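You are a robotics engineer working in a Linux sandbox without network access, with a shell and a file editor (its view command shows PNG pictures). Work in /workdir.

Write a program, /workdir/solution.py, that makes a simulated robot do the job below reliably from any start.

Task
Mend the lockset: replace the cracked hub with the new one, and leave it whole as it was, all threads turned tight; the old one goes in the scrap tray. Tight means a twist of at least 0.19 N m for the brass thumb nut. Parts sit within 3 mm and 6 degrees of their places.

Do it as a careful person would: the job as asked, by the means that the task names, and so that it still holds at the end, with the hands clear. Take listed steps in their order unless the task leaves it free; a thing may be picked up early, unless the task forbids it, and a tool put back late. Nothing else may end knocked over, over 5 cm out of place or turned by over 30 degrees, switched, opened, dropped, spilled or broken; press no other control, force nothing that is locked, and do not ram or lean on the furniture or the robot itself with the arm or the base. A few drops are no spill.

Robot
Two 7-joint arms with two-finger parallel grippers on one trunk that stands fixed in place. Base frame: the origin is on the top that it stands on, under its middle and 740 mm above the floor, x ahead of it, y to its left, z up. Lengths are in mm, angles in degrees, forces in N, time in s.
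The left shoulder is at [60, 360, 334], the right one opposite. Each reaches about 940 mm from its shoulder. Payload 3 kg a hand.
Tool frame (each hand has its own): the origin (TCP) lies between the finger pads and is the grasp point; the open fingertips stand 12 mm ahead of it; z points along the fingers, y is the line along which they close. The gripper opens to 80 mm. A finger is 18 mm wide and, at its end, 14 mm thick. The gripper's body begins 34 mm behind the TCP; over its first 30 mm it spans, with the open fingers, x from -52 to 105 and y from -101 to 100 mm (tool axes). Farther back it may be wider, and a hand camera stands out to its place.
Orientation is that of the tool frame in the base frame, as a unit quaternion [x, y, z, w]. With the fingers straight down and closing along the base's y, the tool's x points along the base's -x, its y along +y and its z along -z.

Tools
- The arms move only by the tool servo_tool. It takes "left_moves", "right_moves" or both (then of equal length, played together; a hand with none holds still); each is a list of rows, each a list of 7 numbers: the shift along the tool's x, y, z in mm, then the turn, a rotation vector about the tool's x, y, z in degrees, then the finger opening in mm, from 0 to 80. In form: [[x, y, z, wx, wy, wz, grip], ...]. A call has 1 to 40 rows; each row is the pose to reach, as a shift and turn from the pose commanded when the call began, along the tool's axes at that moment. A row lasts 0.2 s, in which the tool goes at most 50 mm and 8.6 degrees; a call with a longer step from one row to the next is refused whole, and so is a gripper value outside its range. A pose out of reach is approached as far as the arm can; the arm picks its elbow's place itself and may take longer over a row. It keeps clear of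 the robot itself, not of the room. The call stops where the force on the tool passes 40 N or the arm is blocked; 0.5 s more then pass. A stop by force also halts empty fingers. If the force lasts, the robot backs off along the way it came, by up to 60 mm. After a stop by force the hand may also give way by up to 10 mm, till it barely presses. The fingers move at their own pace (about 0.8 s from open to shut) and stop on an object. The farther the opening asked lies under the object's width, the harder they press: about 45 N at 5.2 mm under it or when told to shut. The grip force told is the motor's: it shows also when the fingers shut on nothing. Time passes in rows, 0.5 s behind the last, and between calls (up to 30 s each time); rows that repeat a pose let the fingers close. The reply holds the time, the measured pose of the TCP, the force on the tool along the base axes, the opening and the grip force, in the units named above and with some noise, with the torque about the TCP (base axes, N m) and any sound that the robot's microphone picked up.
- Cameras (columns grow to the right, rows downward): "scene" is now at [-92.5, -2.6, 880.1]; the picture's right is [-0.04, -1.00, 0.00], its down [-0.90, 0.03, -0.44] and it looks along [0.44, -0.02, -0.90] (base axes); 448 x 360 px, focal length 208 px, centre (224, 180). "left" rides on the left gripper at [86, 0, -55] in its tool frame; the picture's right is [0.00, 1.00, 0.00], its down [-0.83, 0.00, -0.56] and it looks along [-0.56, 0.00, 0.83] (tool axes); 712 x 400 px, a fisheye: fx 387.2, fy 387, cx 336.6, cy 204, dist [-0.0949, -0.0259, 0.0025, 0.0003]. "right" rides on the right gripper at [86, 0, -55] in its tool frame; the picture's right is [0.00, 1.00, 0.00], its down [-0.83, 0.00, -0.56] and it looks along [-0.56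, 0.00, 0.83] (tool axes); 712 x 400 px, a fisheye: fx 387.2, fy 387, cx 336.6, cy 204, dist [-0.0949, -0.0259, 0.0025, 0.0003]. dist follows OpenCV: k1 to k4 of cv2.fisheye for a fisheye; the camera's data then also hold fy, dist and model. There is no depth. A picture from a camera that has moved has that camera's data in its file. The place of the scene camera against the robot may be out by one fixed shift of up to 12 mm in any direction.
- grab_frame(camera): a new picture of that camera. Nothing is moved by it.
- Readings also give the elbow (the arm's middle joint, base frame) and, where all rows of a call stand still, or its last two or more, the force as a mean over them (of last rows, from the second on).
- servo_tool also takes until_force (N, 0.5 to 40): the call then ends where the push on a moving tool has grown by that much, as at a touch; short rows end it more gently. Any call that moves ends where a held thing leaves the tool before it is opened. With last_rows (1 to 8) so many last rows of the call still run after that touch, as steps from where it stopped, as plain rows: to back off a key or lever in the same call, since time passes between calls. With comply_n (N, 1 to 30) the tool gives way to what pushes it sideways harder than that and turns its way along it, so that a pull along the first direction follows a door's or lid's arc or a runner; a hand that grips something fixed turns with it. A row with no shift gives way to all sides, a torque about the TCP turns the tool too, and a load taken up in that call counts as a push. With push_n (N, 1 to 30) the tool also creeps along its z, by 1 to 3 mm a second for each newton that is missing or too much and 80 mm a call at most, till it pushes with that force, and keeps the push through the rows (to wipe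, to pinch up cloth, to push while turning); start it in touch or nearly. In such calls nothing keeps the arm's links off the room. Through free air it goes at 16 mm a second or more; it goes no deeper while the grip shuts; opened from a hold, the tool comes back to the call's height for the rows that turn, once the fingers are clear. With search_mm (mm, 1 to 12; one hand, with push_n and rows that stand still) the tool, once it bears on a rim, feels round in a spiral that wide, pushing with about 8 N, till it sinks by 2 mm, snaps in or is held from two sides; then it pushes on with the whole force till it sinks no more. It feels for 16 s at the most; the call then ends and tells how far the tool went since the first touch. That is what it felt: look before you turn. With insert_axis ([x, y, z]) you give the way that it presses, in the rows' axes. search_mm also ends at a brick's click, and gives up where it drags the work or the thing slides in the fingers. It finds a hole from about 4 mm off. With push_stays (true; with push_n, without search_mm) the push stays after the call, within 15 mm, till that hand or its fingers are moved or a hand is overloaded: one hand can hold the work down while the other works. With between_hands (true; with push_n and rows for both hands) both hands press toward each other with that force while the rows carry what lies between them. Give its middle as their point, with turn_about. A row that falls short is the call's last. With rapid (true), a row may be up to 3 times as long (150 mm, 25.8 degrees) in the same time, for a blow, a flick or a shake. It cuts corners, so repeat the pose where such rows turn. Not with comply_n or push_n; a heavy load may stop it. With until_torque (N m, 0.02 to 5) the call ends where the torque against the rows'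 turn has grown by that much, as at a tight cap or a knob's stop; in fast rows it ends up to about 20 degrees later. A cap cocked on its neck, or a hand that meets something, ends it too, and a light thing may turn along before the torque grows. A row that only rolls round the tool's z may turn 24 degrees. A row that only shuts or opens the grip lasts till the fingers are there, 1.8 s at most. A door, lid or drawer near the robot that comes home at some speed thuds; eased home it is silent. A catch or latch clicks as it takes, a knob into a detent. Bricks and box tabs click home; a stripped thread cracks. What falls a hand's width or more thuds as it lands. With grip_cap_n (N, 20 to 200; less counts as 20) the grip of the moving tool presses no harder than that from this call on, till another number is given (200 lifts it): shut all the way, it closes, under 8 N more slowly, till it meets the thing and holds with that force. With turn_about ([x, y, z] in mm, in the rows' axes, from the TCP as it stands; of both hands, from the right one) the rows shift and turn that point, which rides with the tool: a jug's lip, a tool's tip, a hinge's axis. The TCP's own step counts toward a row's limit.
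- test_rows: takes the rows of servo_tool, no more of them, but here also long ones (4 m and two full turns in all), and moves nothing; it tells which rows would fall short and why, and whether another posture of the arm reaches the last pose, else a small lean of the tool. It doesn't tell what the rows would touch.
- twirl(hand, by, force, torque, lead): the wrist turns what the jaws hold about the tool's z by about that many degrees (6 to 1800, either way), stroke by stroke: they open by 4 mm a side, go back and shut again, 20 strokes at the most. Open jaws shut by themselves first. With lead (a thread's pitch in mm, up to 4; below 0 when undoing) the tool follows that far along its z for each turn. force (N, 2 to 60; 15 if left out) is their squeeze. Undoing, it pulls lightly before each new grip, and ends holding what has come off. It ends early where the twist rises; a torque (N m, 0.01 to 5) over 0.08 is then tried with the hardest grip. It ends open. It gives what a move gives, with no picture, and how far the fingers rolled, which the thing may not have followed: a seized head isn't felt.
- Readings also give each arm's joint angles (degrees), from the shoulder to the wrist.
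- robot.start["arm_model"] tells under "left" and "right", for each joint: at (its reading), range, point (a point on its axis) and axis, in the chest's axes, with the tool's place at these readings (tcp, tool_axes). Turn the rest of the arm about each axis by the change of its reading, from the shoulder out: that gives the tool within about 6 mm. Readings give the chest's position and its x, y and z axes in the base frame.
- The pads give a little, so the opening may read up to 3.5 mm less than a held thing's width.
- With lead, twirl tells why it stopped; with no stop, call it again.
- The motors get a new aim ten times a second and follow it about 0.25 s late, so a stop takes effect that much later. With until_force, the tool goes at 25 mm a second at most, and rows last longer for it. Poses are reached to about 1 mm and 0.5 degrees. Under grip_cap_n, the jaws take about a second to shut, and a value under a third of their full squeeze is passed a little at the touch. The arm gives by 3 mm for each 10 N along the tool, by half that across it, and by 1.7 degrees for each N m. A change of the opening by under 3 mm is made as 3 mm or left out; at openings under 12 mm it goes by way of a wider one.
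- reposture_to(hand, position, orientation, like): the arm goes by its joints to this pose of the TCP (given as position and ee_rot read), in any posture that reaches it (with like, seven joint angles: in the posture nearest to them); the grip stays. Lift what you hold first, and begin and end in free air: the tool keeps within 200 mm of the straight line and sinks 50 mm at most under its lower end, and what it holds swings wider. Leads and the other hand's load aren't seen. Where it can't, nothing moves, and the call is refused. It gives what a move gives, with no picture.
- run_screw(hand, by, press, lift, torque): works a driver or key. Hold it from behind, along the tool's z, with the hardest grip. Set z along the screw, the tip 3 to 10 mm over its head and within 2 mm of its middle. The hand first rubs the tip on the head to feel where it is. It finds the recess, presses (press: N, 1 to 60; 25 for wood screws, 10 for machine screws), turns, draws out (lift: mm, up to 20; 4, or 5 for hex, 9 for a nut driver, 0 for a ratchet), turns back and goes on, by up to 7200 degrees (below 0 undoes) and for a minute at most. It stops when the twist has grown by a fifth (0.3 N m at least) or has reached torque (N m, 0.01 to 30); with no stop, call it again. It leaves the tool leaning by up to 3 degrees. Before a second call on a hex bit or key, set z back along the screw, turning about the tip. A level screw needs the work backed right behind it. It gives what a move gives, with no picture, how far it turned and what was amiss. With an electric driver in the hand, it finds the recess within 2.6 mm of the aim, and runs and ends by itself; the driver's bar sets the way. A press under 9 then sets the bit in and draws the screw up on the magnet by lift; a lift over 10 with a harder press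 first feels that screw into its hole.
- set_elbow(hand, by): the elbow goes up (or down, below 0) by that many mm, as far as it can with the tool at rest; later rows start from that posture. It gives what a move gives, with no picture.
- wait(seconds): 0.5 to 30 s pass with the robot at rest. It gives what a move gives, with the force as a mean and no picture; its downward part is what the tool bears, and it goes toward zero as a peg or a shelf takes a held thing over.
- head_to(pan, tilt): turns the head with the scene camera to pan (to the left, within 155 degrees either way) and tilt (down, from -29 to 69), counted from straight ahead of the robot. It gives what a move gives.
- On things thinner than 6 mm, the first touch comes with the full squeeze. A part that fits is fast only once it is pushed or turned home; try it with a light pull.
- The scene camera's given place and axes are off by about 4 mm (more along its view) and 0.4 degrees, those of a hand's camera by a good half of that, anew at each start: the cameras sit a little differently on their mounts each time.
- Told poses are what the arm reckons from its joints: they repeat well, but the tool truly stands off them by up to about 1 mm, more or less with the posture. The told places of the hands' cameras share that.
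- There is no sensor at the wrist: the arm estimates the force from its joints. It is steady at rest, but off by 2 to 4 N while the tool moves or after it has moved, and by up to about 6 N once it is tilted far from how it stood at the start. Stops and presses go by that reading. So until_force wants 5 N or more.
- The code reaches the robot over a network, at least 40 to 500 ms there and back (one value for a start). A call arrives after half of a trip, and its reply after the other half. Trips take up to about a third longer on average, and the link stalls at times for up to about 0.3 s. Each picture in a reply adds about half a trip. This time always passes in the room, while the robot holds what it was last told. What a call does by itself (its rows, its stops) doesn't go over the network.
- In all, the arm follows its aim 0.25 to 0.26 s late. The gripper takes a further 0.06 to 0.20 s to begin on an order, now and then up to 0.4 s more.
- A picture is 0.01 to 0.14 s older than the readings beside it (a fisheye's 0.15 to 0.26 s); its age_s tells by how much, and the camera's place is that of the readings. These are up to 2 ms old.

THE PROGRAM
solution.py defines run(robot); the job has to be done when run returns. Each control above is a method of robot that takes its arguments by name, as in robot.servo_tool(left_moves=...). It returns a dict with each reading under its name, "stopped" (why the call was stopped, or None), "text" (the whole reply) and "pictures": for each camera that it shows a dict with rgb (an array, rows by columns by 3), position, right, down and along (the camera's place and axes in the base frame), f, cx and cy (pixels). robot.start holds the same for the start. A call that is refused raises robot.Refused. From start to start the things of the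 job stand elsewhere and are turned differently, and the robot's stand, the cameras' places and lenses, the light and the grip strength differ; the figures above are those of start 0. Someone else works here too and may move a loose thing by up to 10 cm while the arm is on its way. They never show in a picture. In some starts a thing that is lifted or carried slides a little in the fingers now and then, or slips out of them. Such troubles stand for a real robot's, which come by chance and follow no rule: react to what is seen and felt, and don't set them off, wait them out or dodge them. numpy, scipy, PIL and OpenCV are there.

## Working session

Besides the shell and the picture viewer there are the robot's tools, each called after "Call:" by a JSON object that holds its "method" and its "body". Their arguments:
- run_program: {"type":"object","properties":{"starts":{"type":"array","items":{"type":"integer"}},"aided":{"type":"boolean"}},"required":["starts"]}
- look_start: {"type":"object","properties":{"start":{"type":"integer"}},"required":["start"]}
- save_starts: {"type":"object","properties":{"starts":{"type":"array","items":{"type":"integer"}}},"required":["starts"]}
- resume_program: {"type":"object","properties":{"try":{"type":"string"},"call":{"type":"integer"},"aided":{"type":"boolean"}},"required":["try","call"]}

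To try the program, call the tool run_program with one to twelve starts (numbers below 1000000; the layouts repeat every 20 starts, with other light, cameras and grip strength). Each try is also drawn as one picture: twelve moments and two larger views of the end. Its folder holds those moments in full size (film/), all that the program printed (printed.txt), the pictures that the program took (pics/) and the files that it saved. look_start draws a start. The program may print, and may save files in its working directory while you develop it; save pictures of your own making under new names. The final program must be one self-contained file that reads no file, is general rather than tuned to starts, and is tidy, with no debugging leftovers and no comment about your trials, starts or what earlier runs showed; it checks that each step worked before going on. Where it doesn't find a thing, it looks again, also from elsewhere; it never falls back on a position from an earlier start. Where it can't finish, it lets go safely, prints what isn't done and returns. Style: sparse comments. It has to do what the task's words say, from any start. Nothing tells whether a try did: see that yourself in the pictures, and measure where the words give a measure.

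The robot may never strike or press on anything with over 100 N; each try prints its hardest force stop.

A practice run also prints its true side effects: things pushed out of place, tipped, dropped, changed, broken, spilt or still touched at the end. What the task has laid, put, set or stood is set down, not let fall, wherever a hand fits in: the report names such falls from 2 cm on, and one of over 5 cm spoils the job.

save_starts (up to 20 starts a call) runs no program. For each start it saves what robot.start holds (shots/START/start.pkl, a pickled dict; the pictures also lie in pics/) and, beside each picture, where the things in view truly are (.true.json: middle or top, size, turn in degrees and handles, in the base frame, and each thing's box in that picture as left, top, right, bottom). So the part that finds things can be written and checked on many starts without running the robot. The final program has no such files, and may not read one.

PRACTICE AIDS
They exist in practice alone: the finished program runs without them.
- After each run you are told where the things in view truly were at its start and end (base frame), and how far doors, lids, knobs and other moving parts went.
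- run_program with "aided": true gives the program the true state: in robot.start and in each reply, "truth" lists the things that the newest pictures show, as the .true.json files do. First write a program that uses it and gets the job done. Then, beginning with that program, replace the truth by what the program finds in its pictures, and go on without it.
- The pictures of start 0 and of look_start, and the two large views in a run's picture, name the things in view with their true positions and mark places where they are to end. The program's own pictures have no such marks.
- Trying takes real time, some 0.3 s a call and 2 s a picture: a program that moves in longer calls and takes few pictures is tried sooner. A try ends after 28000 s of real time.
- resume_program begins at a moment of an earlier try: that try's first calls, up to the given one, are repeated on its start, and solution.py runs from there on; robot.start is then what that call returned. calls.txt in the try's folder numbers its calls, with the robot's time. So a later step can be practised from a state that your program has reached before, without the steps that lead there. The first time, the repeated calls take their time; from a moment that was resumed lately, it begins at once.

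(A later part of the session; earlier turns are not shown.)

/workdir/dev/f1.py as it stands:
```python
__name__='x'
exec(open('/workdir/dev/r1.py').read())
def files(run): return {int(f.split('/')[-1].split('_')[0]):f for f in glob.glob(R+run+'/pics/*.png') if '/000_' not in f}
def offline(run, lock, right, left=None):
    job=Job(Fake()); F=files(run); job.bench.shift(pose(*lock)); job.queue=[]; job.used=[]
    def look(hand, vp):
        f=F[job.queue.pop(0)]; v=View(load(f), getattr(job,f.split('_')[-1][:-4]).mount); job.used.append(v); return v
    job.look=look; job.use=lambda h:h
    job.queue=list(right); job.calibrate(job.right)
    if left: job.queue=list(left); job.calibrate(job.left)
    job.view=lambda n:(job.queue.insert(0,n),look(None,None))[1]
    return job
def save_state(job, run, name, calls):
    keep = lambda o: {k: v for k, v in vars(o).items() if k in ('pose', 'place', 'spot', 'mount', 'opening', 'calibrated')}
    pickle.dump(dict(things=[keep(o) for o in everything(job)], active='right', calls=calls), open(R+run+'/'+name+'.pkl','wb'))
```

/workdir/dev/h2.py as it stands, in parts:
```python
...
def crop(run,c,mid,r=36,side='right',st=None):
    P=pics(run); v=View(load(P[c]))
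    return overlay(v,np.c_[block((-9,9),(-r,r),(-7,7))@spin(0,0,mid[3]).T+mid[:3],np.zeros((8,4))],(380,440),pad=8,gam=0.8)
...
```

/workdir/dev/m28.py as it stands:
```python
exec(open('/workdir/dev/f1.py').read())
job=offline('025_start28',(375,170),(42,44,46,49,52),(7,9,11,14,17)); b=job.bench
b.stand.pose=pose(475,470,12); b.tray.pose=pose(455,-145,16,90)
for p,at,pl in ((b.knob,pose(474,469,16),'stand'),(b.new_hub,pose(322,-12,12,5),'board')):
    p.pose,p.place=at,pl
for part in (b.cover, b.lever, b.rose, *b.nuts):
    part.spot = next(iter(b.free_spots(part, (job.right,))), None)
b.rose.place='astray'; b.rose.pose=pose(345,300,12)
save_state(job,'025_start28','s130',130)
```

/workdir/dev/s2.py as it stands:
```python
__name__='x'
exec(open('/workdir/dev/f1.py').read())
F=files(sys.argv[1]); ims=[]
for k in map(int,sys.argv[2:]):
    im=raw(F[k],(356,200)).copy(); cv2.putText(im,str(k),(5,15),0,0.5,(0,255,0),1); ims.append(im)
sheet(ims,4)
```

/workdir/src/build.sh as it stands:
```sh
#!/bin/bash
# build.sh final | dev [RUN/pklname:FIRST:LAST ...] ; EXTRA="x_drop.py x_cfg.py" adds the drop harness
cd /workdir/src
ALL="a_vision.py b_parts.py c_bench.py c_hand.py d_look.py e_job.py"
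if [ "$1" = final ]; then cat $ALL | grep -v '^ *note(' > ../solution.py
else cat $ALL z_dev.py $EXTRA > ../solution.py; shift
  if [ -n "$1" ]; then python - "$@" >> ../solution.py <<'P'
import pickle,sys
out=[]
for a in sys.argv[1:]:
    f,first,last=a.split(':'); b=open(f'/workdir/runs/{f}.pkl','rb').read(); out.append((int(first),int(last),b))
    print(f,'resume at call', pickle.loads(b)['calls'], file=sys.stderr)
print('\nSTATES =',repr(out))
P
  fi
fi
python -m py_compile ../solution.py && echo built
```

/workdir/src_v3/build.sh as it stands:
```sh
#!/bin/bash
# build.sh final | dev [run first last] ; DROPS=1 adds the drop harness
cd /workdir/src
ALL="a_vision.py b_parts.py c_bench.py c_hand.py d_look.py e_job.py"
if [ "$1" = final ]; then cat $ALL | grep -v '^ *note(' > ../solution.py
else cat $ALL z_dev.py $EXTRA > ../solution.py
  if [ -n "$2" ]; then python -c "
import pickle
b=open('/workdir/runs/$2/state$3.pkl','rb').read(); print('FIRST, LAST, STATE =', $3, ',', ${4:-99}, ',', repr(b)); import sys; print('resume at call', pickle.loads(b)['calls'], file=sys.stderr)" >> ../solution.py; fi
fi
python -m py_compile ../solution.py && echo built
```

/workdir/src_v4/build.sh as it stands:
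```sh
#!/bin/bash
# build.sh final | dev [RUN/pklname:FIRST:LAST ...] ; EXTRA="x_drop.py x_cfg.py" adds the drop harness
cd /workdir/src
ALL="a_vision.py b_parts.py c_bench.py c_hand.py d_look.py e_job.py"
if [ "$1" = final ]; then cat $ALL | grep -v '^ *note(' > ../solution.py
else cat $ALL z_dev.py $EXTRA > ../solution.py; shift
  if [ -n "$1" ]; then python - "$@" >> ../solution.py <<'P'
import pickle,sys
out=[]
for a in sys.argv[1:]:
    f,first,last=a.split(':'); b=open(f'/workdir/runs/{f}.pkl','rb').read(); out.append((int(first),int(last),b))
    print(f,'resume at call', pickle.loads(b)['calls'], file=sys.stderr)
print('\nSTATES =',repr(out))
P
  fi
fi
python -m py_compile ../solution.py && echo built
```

```bash
cd /workdir; grep -v "  lie \|took" runs/026_start28/log.txt | cut -c1-200 | head -48; python dev/s2.py 025_start28 54 57 60 62 65 68 82 106 131
```

```text
=== STEP 3 strip ['rose'] after call 130
[131] 258s r servo 19  [343.9 229.3 236.2  90.   -0.2  -0.3] j [30, 29, 39, 100, -22, 58, -12] F [2.0, 0.4, 1.8] w 79.9 0.1  
[132] PIC right hub [322, -12, 31] 95 0; cover [374, 170, 49] -90 0; rose [280, -126, 18] -163 180; knob [474, 468, 57] -96 0; nut [338, 231, 50] -90 0; nut [410, 109, 50] -90 0; hub [374, 138, 35] -9
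  * sighting rose [367.11 189.39  66.8    1.54  89.97   2.42] 0.4
[133] 267s r servo 5  [367.2 182.9 127.3  90.   -0.2   0.1] j [28, 34, 34, 110, -27, 44, -12] F [1.1, 0.4, 1.1] w 79.9 0.0  
[134] PIC right hub [322, -12, 31] 95 0; cover [374, 170, 49] -90 0; rose [280, -126, 18] -163 180; knob [474, 468, 57] -96 0; nut [338, 231, 50] -90 0; nut [410, 109, 50] -90 0; hub [374, 138, 35] -9
[135] 270s r servo 9  [367.7 182.6 126.9  35.3   0.1  -0.1] j [38, 31, 24, 110, -18, 42, 37] F [1.0, -0.5, -0.4] w 79.9 0.0  
[136] PIC right hub [322, -12, 31] 95 0; cover [374, 170, 49] -90 0; rose [280, -126, 18] -163 180; knob [474, 468, 57] -96 0; nut [338, 231, 50] -90 0; nut [410, 109, 50] -90 0; hub [374, 138, 35] -9
[137] 274s r servo 16  [367.4 182.7 126.4 144.6  -0.   -0.1] j [20, 38, 44, 109, -36, 47, -62] F [2.3, 0.1, 1.0] w 79.9 0.1  
[138] PIC right hub [322, -12, 31] 95 0; cover [374, 170, 49] -90 0; rose [280, -126, 18] -163 180; knob [474, 468, 57] -96 0; nut [338, 231, 50] -90 0; nut [410, 109, 50] -90 0; hub [374, 138, 35] -9
  * inspect rose [374.31 187.58  71.8   -0.87 118.16  -1.62] 0.22
[139] 302s r servo 18  [278.8 276.2 241.4  20.2  -0.1   0.5] j [47, 30, 28, 95, -15, 60, 60] F [2.3, -0.8, 0.2] w 79.9 0.1  
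[140] PIC right hub [322, -12, 31] 95 0; cover [374, 170, 49] -90 0; rose [280, -126, 18] -163 180; knob [474, 468, 57] -96 0; nut [338, 231, 50] -90 0; nut [410, 109, 50] -90 0; hub [374, 138, 35] -9
  * sighting rose [344.05 256.77  66.8   -1.22  89.98  -1.92] 0.69
  * sighting rose [ 359.09  246.46   66.8  -179.6   -90.     -0.63] 0.67
  * sighting rose [ 381.27  246.08   34.8  -179.78  -90.     -0.35] 0.64
  * sighting rose [351.62 241.2   35.4   36.51  24.11  17.85] 0.47
  * sighting rose [ 356.37  188.42   66.8  -177.45  -89.91   -4.  ] 0.42
[141] 313s r servo 11  [345.1 250.3 126.7  90.1   0.   -0.2] j [36, 42, 34, 97, -29, 50, -8] F [0.7, -0.5, -0.1] w 79.9 0.1  
[142] PIC right hub [322, -12, 31] 95 0; cover [374, 170, 49] -90 0; rose [280, -126, 18] -163 180; knob [474, 468, 57] -96 0; nut [338, 231, 50] -90 0; nut [410, 109, 50] -90 0; hub [374, 138, 35] -9
[143] 316s r servo 9  [343.7 250.3 126.4  35.    0.1  -0.1] j [43, 39, 25, 98, -21, 48, 43] F [0.4, -0.5, -0.2] w 79.9 0.0  
[144] PIC right hub [322, -12, 31] 95 0; cover [374, 170, 49] -90 0; rose [280, -126, 18] -163 180; knob [474, 468, 57] -96 0; nut [338, 231, 50] -90 0; nut [410, 109, 50] -90 0; hub [374, 138, 35] -9
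[145] 320s r servo 16  [343.7 250.4 126.5 144.7   0.2  -0.1] j [28, 46, 44, 96, -39, 53, -58] F [0.2, -0.3, -0.4] w 79.9 0.0  
[146] PIC right hub [322, -12, 31] 95 0; cover [374, 170, 49] -90 0; rose [280, -126, 18] -163 180; knob [474, 468, 57] -96 0; nut [338, 231, 50] -90 0; nut [410, 109, 50] -90 0; hub [374, 138, 35] -9
  * inspect rose [345.99 243.45  30.33 -46.37 144.2  -64.04] 0.21
[147] 343s r servo 9  [359.1 253.4 127.5  90.4  -0.    0.2] j [35, 43, 34, 94, -29, 52, -10] F [0.0, -0.1, -0.2] w 79.9 0.2  
[148] PIC right hub [322, -12, 31] 95 0; cover [374, 170, 49] -90 0; rose [280, -126, 18] -163 180; knob [474, 468, 57] -96 0; nut [338, 231, 50] -90 0; nut [410, 109, 50] -90 0; hub [374, 138, 35] -9
[149] 346s r servo 9  [359.  252.4 126.4  34.9  -0.3  -0.1] j [44, 40, 24, 95, -20, 49, 41] F [1.5, 0.0, -1.1] w 79.9 0.1  
[150] PIC right hub [322, -12, 31] 95 0; cover [374, 170, 49] -90 0; rose [280, -126, 18] -163 180; knob [474, 468, 57] -96 0; nut [338, 231, 50] -90 0; nut [410, 109, 50] -90 0; hub [374, 138, 35] -9
[151] 350s r servo 16  [359.3 253.4 127.2 144.9   0.3  -0.2] j [29, 47, 43, 94, -38, 54, -59] F [0.3, -1.0, 0.0] w 79.9 0.1  
[152] PIC right hub [322, -12, 31] 95 0; cover [374, 170, 49] -90 0; rose [280, -126, 18] -163 180; knob [474, 468, 57] -96 0; nut [338, 231, 50] -90 0; nut [410, 109, 50] -90 0; hub [374, 138, 35] -9
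  * inspect rose [372.23 241.63  31.97 179.83 -58.67  -0.4 ] 0.26
[153] 376s r servo 9  [381.1 252.   94.3  90.   -0.1   0.2] j [35, 48, 33, 91, -31, 50, -10] F [0.5, -0.6, 1.7] w 79.9 0.1  
[154] PIC right hub [322, -12, 31] 95 0; cover [374, 170, 49] -90 0; rose [280, -126, 18] -163 180; knob [474, 468, 57] -96 0; nut [338, 231, 50] -90 0; nut [410, 109, 50] -90 0; hub [374, 138, 35] -9
[155] 379s r servo 9  [380.9 252.5  95.   34.9  -0.2  -0.1] j [43, 45, 23, 92, -22, 48, 40] F [0.3, -0.4, 0.6] w 79.9 0.1  
[156] PIC right hub [322, -12, 31] 95 0; cover [374, 170, 49] -90 0; rose [280, -126, 18] -163 180; knob [474, 468, 57] -96 0; nut [338, 231, 50] -90 0; nut [410, 109, 50] -90 0; hub [374, 138, 35] -9
[157] 383s r servo 16  [381.4 252.2  94.6 144.8  -0.   -0.1] j [29, 52, 41, 91, -40, 53, -61] F [0.5, 0.0, 0.3] w 79.9 0.0  
[158] PIC right hub [322, -12, 31] 95 0; cover [374, 170, 49] -90 0; rose [280, -126, 18] -163 180; knob [474, 468, 57] -96 0; nut [338, 231, 50] -90 0; nut [410, 109, 50] -90 0; hub [374, 138, 35] -9
  * inspect rose [349.   236.75  48.67  31.22 125.44  59.73] 0.21
[159] 410s r servo 1  [381.3 251.8 112.5 144.8  -0.   -0.1] j [28, 50, 42, 91, -39, 54, -61] F [1.8, 0.3, -1.2] w 79.9 0.1  
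[160] 415s r servo 18  [ 483.2 -502.7  333.    30.2   -0.     0. ] j [-41, -19, 21, 137, 8, 60, -55] F [1.3, -0.4, -0.5] w 79.9 0.1  
[161] 417s l servo 6  [351.8 431.1 239.2  -0.2   0.1  -0.1] j [-11, -39, -3, 169, -3, 50, -12] F [3.3, 3.5, -0.4] w 79.4 0.0  
[162] PIC left hub [322, -12, 31] 95 0; cover [374, 170, 49] -90 0; knob [474, 468, 57] -96 0; nut [338, 231, 50] -90 0; nut [410, 109, 50] -90 0; hub [374, 138, 35] -90 0
  * sighting rose [ 313.74  185.79   48.55  -76.27   28.49 -116.57] 0.57
  * sighting rose [305.42 205.98  43.75 105.86 -16.4   57.71] 0.49
  * sighting rose [ 360.94  198.93   68.55 -176.89 -119.82   -6.5 ] 0.43
  * sighting rose [322.91 251.56  63.75 136.36 -43.42  41.41] 0.43
  * sighting rose [377.   197.46  55.4    6.29  29.82   3.29] 0.42
```

View /workdir/v/a.png

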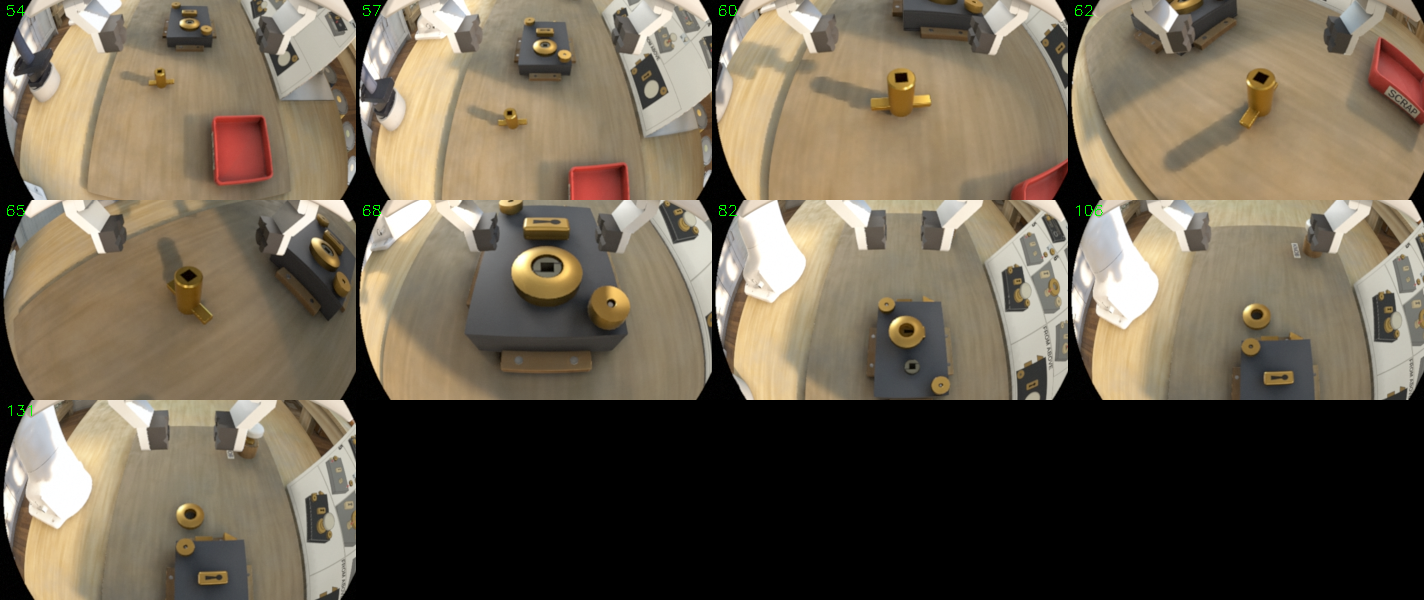

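```bash
cd /workdir; sed -i "s/'s130',130/'s104',104/" dev/m28.py; python dev/m28.py >/dev/null; sed -i 's/^SEEKS = .*/SEEKS = 1/' src/z_dev.py; src/build.sh dev 025_start28/s104:3:3; grep -v "  lie \|took\|PIC\|sighting" runs/026_start28/log.txt | cut -c1-170 | tail -42
```

```text
built
[196] 560s r servo 1  [ 281.1 -125.8   45.2   89.5  -37.4    0.2] j [-60, -35, 124, 148, 16, 48, -43] F [0.6, -1.1, 1.6] w 60.7 0.0  
[197] 561s r servo 4 {'until_force': 10} [ 281.2 -125.5   28.3   89.5  -37.4    0.2] j [-62, -37, 128, 147, 18, 46, -44] F [0.4, -1.1, 2.2] w 60.7 0.2  
[198] 563s r servo 1  [ 281.3 -125.5   28.3   89.5  -37.4    0.2] j [-62, -37, 128, 147, 18, 46, -44] F [0.3, -1.2, 2.3] w 43.8 49.5  
[199] 564s r servo 3 {'until_force': 20} [ 280.6 -125.6   42.    89.5  -37.4    0.2] j [-60, -35, 125, 148, 16, 48, -43] F [1.1, -1.3, -0.5] w 43.8 49.8  
[200] TEST every row is in reach
  * down [ 266.72 -102.89   37.4   119.84   31.04   17.81] astray
[201] 566s r servo 2  [ 280.7 -125.1   86.    89.5  -37.3    0.3] j [-51, -29, 113, 149, 10, 53, -40] F [0.9, -1.3, -1.9] w 43.8 49.4  
[202] 568s r servo 7  [ 273.8 -114.1   85.7  104.5   -3.4    9. ] j [-56, -2, 105, 163, 15, 25, -69] F [1.8, -1.3, -0.3] w 43.8 49.9  
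[203] 570s r servo 7  [ 267.  -102.5   84.6  120.    30.8   18. ] j [-69, -6, 113, 162, 84, 40, -154] F [1.3, -1.3, 1.3] w 43.8 50.0  
[204] 574s r servo 20 {'until_force': 9} [ 267.1 -102.4   37.7  120.    30.8   18. ] j [-76, -25, 123, 158, 98, 54, -163] F [2.6, -0.4, 0.7] w 43.8 49.5 stopped in row 14
  * touch [ 0.38  0.49  0.3   0.13 -0.21  0.17]
[205] 575s r servo 1  [ 267.1 -102.5   37.6  120.2   31.3   18. ] j [-77, -25, 123, 158, 98, 55, -164] F [2.6, -0.5, 1.5] w 57.9 0.1  
[206] 576s r servo 2  [ 266.5 -102.4   84.4  120.1   31.3   17.9] j [-66, -7, 110, 162, 85, 41, -155] F [0.7, -0.5, -0.8] w 57.9 0.0  
[207] 578s r servo 9  [ 267.3 -102.4  300.6  119.8   31.    17.9] j [-113, 47, 147, 166, 15, 49, -87] F [1.5, -1.0, -0.3] w 57.9 0.0  
[208] 583s r repos  {'position': [480.0, -503.99999999999994, 335.0], 'orientation': [-0.2588190451025207, 0.9659258262890682, 0.0, 0.0], 'like': [0, 0, 0, 110, 0, 70, -4
[209] 586s r servo 12  [ 276.4 -151.2  240.7   89.9    0.1    0.2] j [25, -41, 22, 168, 18, 52, -60] F [1.1, -1.2, 0.7] w 57.9 0.1  
[211] 594s r servo 6  [252.7 -73.7  85.5  89.8  -0.   -0.2] j [16, 2, 39, 166, -5, 13, -30] F [1.6, -0.5, 0.6] w 79.9 0.1  
[213] 597s r servo 9  [252.7 -74.1  85.   35.2  -0.1  -0. ] j [20, 2, 35, 166, -5, 13, 24] F [0.2, -0.1, -0.1] w 79.9 0.0  
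[215] 601s r servo 16  [252.8 -74.4  84.8 144.8  -0.1  -0.1] j [13, 2, 42, 166, -6, 13, -84] F [0.9, 0.0, -0.2] w 79.9 0.1  
  * inspect rose [ 253.    -74.48   24.55  -52.58 -160.06   80.33] 0.85
[217] TEST every row is in reach
  * fetch right [253.04 -74.52  28.    89.27 -37.5    0.48] 45.2 61.2
[218] 609s r servo 11  [253.4 -74.4  85.3  89.2 -37.3   0.4] j [26, 17, 36, 142, -29, 63, -4] F [0.2, -0.5, 0.4] w 60.7 0.1  
[219] 610s r servo 1  [252.3 -75.2  47.5  89.5 -37.8   0.8] j [28, 24, 32, 140, -34, 61, 0] F [0.3, -2.0, 0.4] w 60.7 0.0  
[220] 611s r servo 1  [253.2 -73.8  45.3  89.4 -37.1   0.4] j [28, 25, 32, 140, -34, 60, 1] F [-0.1, -1.8, 1.2] w 60.7 0.0  
[221] 612s r servo 4 {'until_force': 10} [253.4 -73.8  28.3  89.3 -37.2   0.3] j [29, 28, 31, 139, -36, 58, 3] F [0.6, -0.9, 1.2] w 60.7 0.0  
[222] 614s r servo 1  [253.4 -73.9  28.3  89.4 -37.1   0.4] j [29, 28, 31, 139, -36, 58, 3] F [0.8, -1.0, 1.3] w 43.8 49.9  
[223] 615s r servo 3 {'until_force': 20} [252.9 -74.1  41.7  89.4 -37.1   0.4] j [28, 25, 32, 140, -35, 59, 1] F [0.0, -1.5, -2.7] w 43.8 50.0  
[224] TEST every row is in reach
  * down [ 266.66 -102.79   38.21  119.84   30.95   17.75] astray
[225] 617s r servo 2  [253.1 -73.9  85.9  89.3 -37.1   0.4] j [26, 17, 36, 142, -28, 63, -4] F [-0.6, -0.1, -2.8] w 43.8 50.0  
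[226] 619s r servo 7  [260.3 -88.5  84.9 104.5  -2.9   9. ] j [9, 2, 43, 162, 9, 24, -60] F [0.9, 1.4, -1.1] w 43.8 50.1  
[227] 621s r servo 7  [ 266.5 -101.9   85.2  119.7   30.6   17.2] j [0, 2, 43, 163, 81, 33, -153] F [-0.4, -0.6, -0.3] w 43.8 49.7  
[228] 624s r servo 20 {'until_force': 9} [ 266.5 -103.3   38.5  119.7   30.5   17.7] j [1, 17, 41, 158, 86, 24, -164] F [2.4, 0.0, 0.7] w 43.8 49.5 stopped in row 14 (rig
  * touch [-0.16 -0.51  0.29 -0.18 -0.46 -0.06]
[229] 625s r servo 1  [ 266.4 -102.2   37.9  119.7   30.5   17.7] j [1, 18, 41, 158, 86, 24, -164] F [2.5, -0.4, 0.9] w 57.6 0.2  
[230] 626s r servo 2  [ 265.7 -103.1   85.8  119.7   30.5   17.7] j [0, 2, 43, 163, 80, 33, -152] F [0.4, 0.3, -0.8] w 57.6 0.1  
[231] 629s r servo 9  [ 264.8 -103.4  299.6  119.7   30.5   17.7] j [3, -46, 29, 162, 57, 76, -119] F [2.3, -0.8, -0.6] w 57.6 0.1  
[232] 631s r repos  {'position': [480.0, -503.99999999999994, 335.0], 'orientation': [-0.2588190451025207, 0.9659258262890682, 0.0, 0.0], 'like': [0, 0, 0, 110, 0, 70, -4
Stopped: DEV CAP. Not done: take the rose off, take the nut off, take the nut off, take the cover off, take the lever off, scrap the cracked hub, fit the new hub, fit the
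[233] 632s l servo 1  [479.3 503.2 334.4   0.3   0.   -0.2] j [-12, -18, -7, 138, -2, 60, -17] F [2.7, 3.9, -0.1] w 79.4 0.1  
[234] 633s r servo 1  [ 479.7 -503.5  334.    29.7   -0.1   -0. ] j [-19, -18, 0, 138, 0, 60, -48] F [0.9, 0.0, -0.1] w 57.6 0.0  025_start28/s104 resume at call 104
```

Call:
{"method": "resume_program", "body": {"try": "025_start28", "call": 104, "aided": true}}

```text
start 28: the program ran to its end; ended at 256 s after 28 calls; force stops 0; side effects: none; picture: runs/027_start28/film.png
truly, at the start (base frame, mm): new hub middle [322.0, -12.0, 31.0], turned 95.0 degrees; lock cover middle [375.0, 170.0, 49.0], turned -90.0 degrees; knob rose middle [375.0, 138.0, 49.0], turned -90.0 degrees; porcelain door knob middle [375.0, 138.0, 64.0], turned -90.0 degrees; brass thumb nut middle [339.0, 231.0, 50.0], turned -90.0 degrees; brass thumb nut middle [411.0, 109.0, 50.0], turned -90.0 degrees; scrap tray top [455.0, -145.0, 16.0], turned -90.0 degrees; scrap tray middle [455.0, -145.0, 23.0], turned -90.0 degrees; lock leaflet middle [655.0, 170.0, 133.0], turned -90.0 degrees; lock case middle [375.0, 178.0, 34.0], turned -90.0 degrees; drop cloth middle [478.0, -390.0, 25.0], its own corners [[558.0, -487.0, 7.0], [511.0, -393.0, 1.0], [560.0, -312.0, 40.0], [396.0, -386.0, 3.0]], 16% lying open; lock work board middle [375.0, 170.0, 24.0], turned -90.0 degrees; filler spreader middle [881.0, -357.0, 169.0], turned 95.0 degrees
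truly, at the end (base frame, mm): new hub middle [322.0, -12.0, 31.0], turned 95.0 degrees; lock cover middle [374.0, 170.0, 49.0], turned -90.0 degrees; knob rose middle [282.0, -129.0, 18.0], turned -167.0 degrees; porcelain door knob middle [474.0, 468.0, 57.0], turned -96.0 degrees; brass thumb nut middle [338.0, 231.0, 50.0], turned -90.0 degrees; brass thumb nut middle [410.0, 109.0, 50.0], turned -90.0 degrees; cracked hub middle [374.0, 138.0, 35.0], turned -90.0 degrees; scrap tray top [483.0, -155.0, 16.0], turned -71.0 degrees; drop cloth middle [477.0, -390.0, 24.0], its own corners [[558.0, -487.0, 7.0], [511.0, -393.0, 1.0], [559.0, -317.0, 41.0], [396.0, -386.0, 3.0]], 17% lying open
Stopped: DEV CAP. Not done: take the rose off, take the nut off, take the nut off, take the cover off, take th
```

```bash
cd /workdir; grep -v "  lie \|took\|sighting" runs/027_start28/log.txt | cut -c1-230 | head -60
```

```text
=== STEP 3 strip ['rose'] after call 104
[105] 205s r servo 19  [342.  229.8 240.5  90.3  -0.    0.2] j [30, 29, 39, 100, -21, 59, -13] F [0.6, -0.2, 1.1] w 80.1 0.0  
[106] PIC right hub [322, -12, 31] 95 0; cover [374, 170, 49] -90 0; rose [345, 300, 18] -99 0; knob [474, 468, 57] -96 0; nut [338, 231, 50] -90 0; nut [410, 109, 50] -90 0; hub [374, 138, 35] -90 0
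[107] 212s r servo 6  [347.  298.7  85.9  89.7   0.2  -0.2] j [43, 52, 30, 83, -30, 52, -8] F [0.6, -1.0, 0.4] w 80.1 0.0  
[108] PIC right hub [322, -12, 31] 95 0; cover [374, 170, 49] -90 0; rose [345, 300, 18] -99 0; knob [474, 468, 57] -96 0; nut [338, 231, 50] -90 0; nut [410, 109, 50] -90 0
[109] 215s r servo 9  [346.1 299.2  84.8  35.4  -0.1   0.3] j [49, 50, 22, 83, -21, 51, 42] F [0.9, 0.0, 0.4] w 80.1 0.1  
[110] PIC right hub [322, -12, 31] 95 0; cover [374, 170, 49] -90 0; rose [345, 300, 18] -99 0; knob [474, 468, 57] -96 0; nut [338, 231, 50] -90 0; nut [410, 109, 50] -90 0; hub [374, 138, 35] -90 0
[111] 219s r servo 16  [346.  298.3  84.9 145.   -0.2  -0.3] j [38, 56, 38, 82, -39, 55, -59] F [0.1, -0.6, 1.0] w 80.1 0.1  
[112] PIC right hub [322, -12, 31] 95 0; lever [356, 160, 32] -90 0; cover [374, 170, 49] -90 0; rose [345, 300, 18] -99 0; knob [474, 468, 57] -96 0; nut [338, 231, 50] -90 0; nut [410, 109, 50] -90 0; hub [374, 138, 35] -90 0
  * inspect rose [ 345.35  300.09   21.34   35.28 -171.43  -50.49] 0.82
[113] TEST right hand would fall short: row 9 (row 9: the arm would meet the robot's body; short by 23.0 mm and 0.0 degrees; no clear posture reaches t
[114] TEST every row is in reach
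  * fetch right [342.05 301.57  27.85 157.53 -17.2  -41.58] 45.2 61.2
[115] 227s r servo 9  [341.8 301.3  85.6 157.4 -17.1 -41.3] j [63, 57, 21, 73, -65, 77, -50] F [0.2, -0.8, -2.0] w 60.9 0.1  
[116] 228s r servo 1  [341.9 301.4  48.  157.3 -17.3 -41.6] j [64, 62, 20, 71, -66, 76, -49] F [0.5, -0.1, -1.8] w 60.9 0.1  
[117] 229s r servo 1  [341.8 301.8  43.8 157.9 -17.  -41.8] j [64, 62, 20, 71, -66, 75, -49] F [-0.6, -0.4, -1.8] w 60.9 0.2  
[118] 231s r servo 4 {'until_force': 10} [342.1 301.9  29.1 157.8 -17.1 -41.7] j [57, 67, 32, 69, -77, 81, -47] F [-0.6, -1.8, -0.1] w 60.9 0.1  
[119] 232s r servo 1  [342.1 301.9  29.  157.9 -16.9 -41.8] j [57, 67, 32, 69, -77, 81, -47] F [-0.5, -1.6, -0.1] w 43.6 49.0  
[120] 233s r servo 3 {'until_force': 20} [342.2 301.9  42.6 157.9 -16.9 -41.8] j [56, 66, 32, 70, -76, 81, -47] F [-0.1, -0.9, -3.2] w 43.6 49.9  
[121] TEST every row is in reach
  * down [ 268.54 -106.06   40.91  119.84   31.39   18.01] astray
[122] 235s r servo 2  [342.6 301.7  91.5 157.9 -17.  -41.6] j [54, 61, 35, 73, -76, 84, -49] F [-0.5, 0.0, -2.2] w 43.6 49.9  
[123] 238s r servo 9  [304.1  98.3  91.9 138.5   7.2 -12.2] j [8, 30, 50, 134, -71, 29, -23] F [1.8, -0.1, -0.2] w 43.6 49.6  
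[124] 242s r servo 9  [ 269.3 -105.8   92.3  119.9   31.4   18.2] j [-74, 78, 67, 163, -83, 43, -45] F [2.1, 0.5, 0.3] w 43.6 49.7  
[125] 243s r servo 1  [ 269.  -106.3   84.6  119.9   31.3   18.1] j [-74, 79, 65, 162, -84, 43, -45] F [1.9, 0.6, 0.7] w 43.6 50.3  
[126] 247s r servo 19 {'until_force': 9} [ 269.2 -106.1   40.   119.9   31.4   18.2] j [-70, 81, 57, 158, -92, 40, -45] F [1.6, -0.3, 1.2] w 43.6 49.5 stopped in row 15 (right hand): the force on the tool changed by as much as was
  * touch [ 0.66 -0.04 -0.91  0.07 -0.02  0.18]
[127] 248s r servo 1  [ 269.2 -106.2   40.   119.9   31.4   18.2] j [-70, 81, 57, 158, -92, 40, -45] F [1.7, -0.6, 0.6] w 57.6 0.2  
[128] 249s r servo 2  [ 269.  -106.6   84.8  119.9   31.4   18.2] j [-74, 79, 65, 162, -84, 43, -45] F [2.4, -0.4, 0.3] w 57.6 0.0  
[129] 250s r servo 9  [ 269.  -106.6   90.6  119.9   31.3   18.1] j [-74, 78, 66, 163, -83, 43, -45] F [1.6, -0.3, -0.6] w 57.6 0.0  
[130] 254s r repos  {'position': [480.0, -503.99999999999994, 335.0], 'orientation': [-0.2588190451025207, 0.9659258262890682, 0.0, 0.0], 'like': [0, 0, 0, 110, 0, 70, -45]} [ 480.3 -503.9  335.7   29.9    0.2   -0.2] j [-19, -18,
Stopped: DEV CAP. Not done: take the rose off, take the nut off, take the nut off, take the cover off, take the lever off, scrap the cracked hub, fit the new hub, fit the lever, fit the cover, put a nut on, tighten it, put a nut o
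[131] 255s l servo 1  [480.2 504.3 334.9   0.1  -0.    0. ] j [-12, -18, -6, 138, -2, 60, -17] F [1.6, 2.1, -1.4] w 79.4 0.0  
[132] 256s r servo 1  [ 479.5 -504.1  334.2   29.9    0.1   -0.1] j [-19, -18, 0, 138, 0, 60, -49] F [2.1, 0.0, 0.9] w 57.6 0.1  
```

```bash
cd /workdir; ls runs/027_start28/film; python - <<'P'
from PIL import Image
import glob, numpy as np
fs=sorted(glob.glob('/workdir/runs/027_start28/film/*.png'))
ims=[np.array(Image.open(f).convert('RGB').crop((120,90,448,300)).resize((492,315))) for f in fs[:12][-6:]]
Image.fromarray(np.vstack([np.hstack(ims[:3]),np.hstack(ims[3:])])).save('/workdir/v/a.png')
P
```

```text
00_0s.png
01_21s.png
02_34s.png
03_55s.png
04_74s.png
05_95s.png
06_115s.png
07_133s.png
08_162s.png
09_194s.png
10_219s.png
11_256s.png
```

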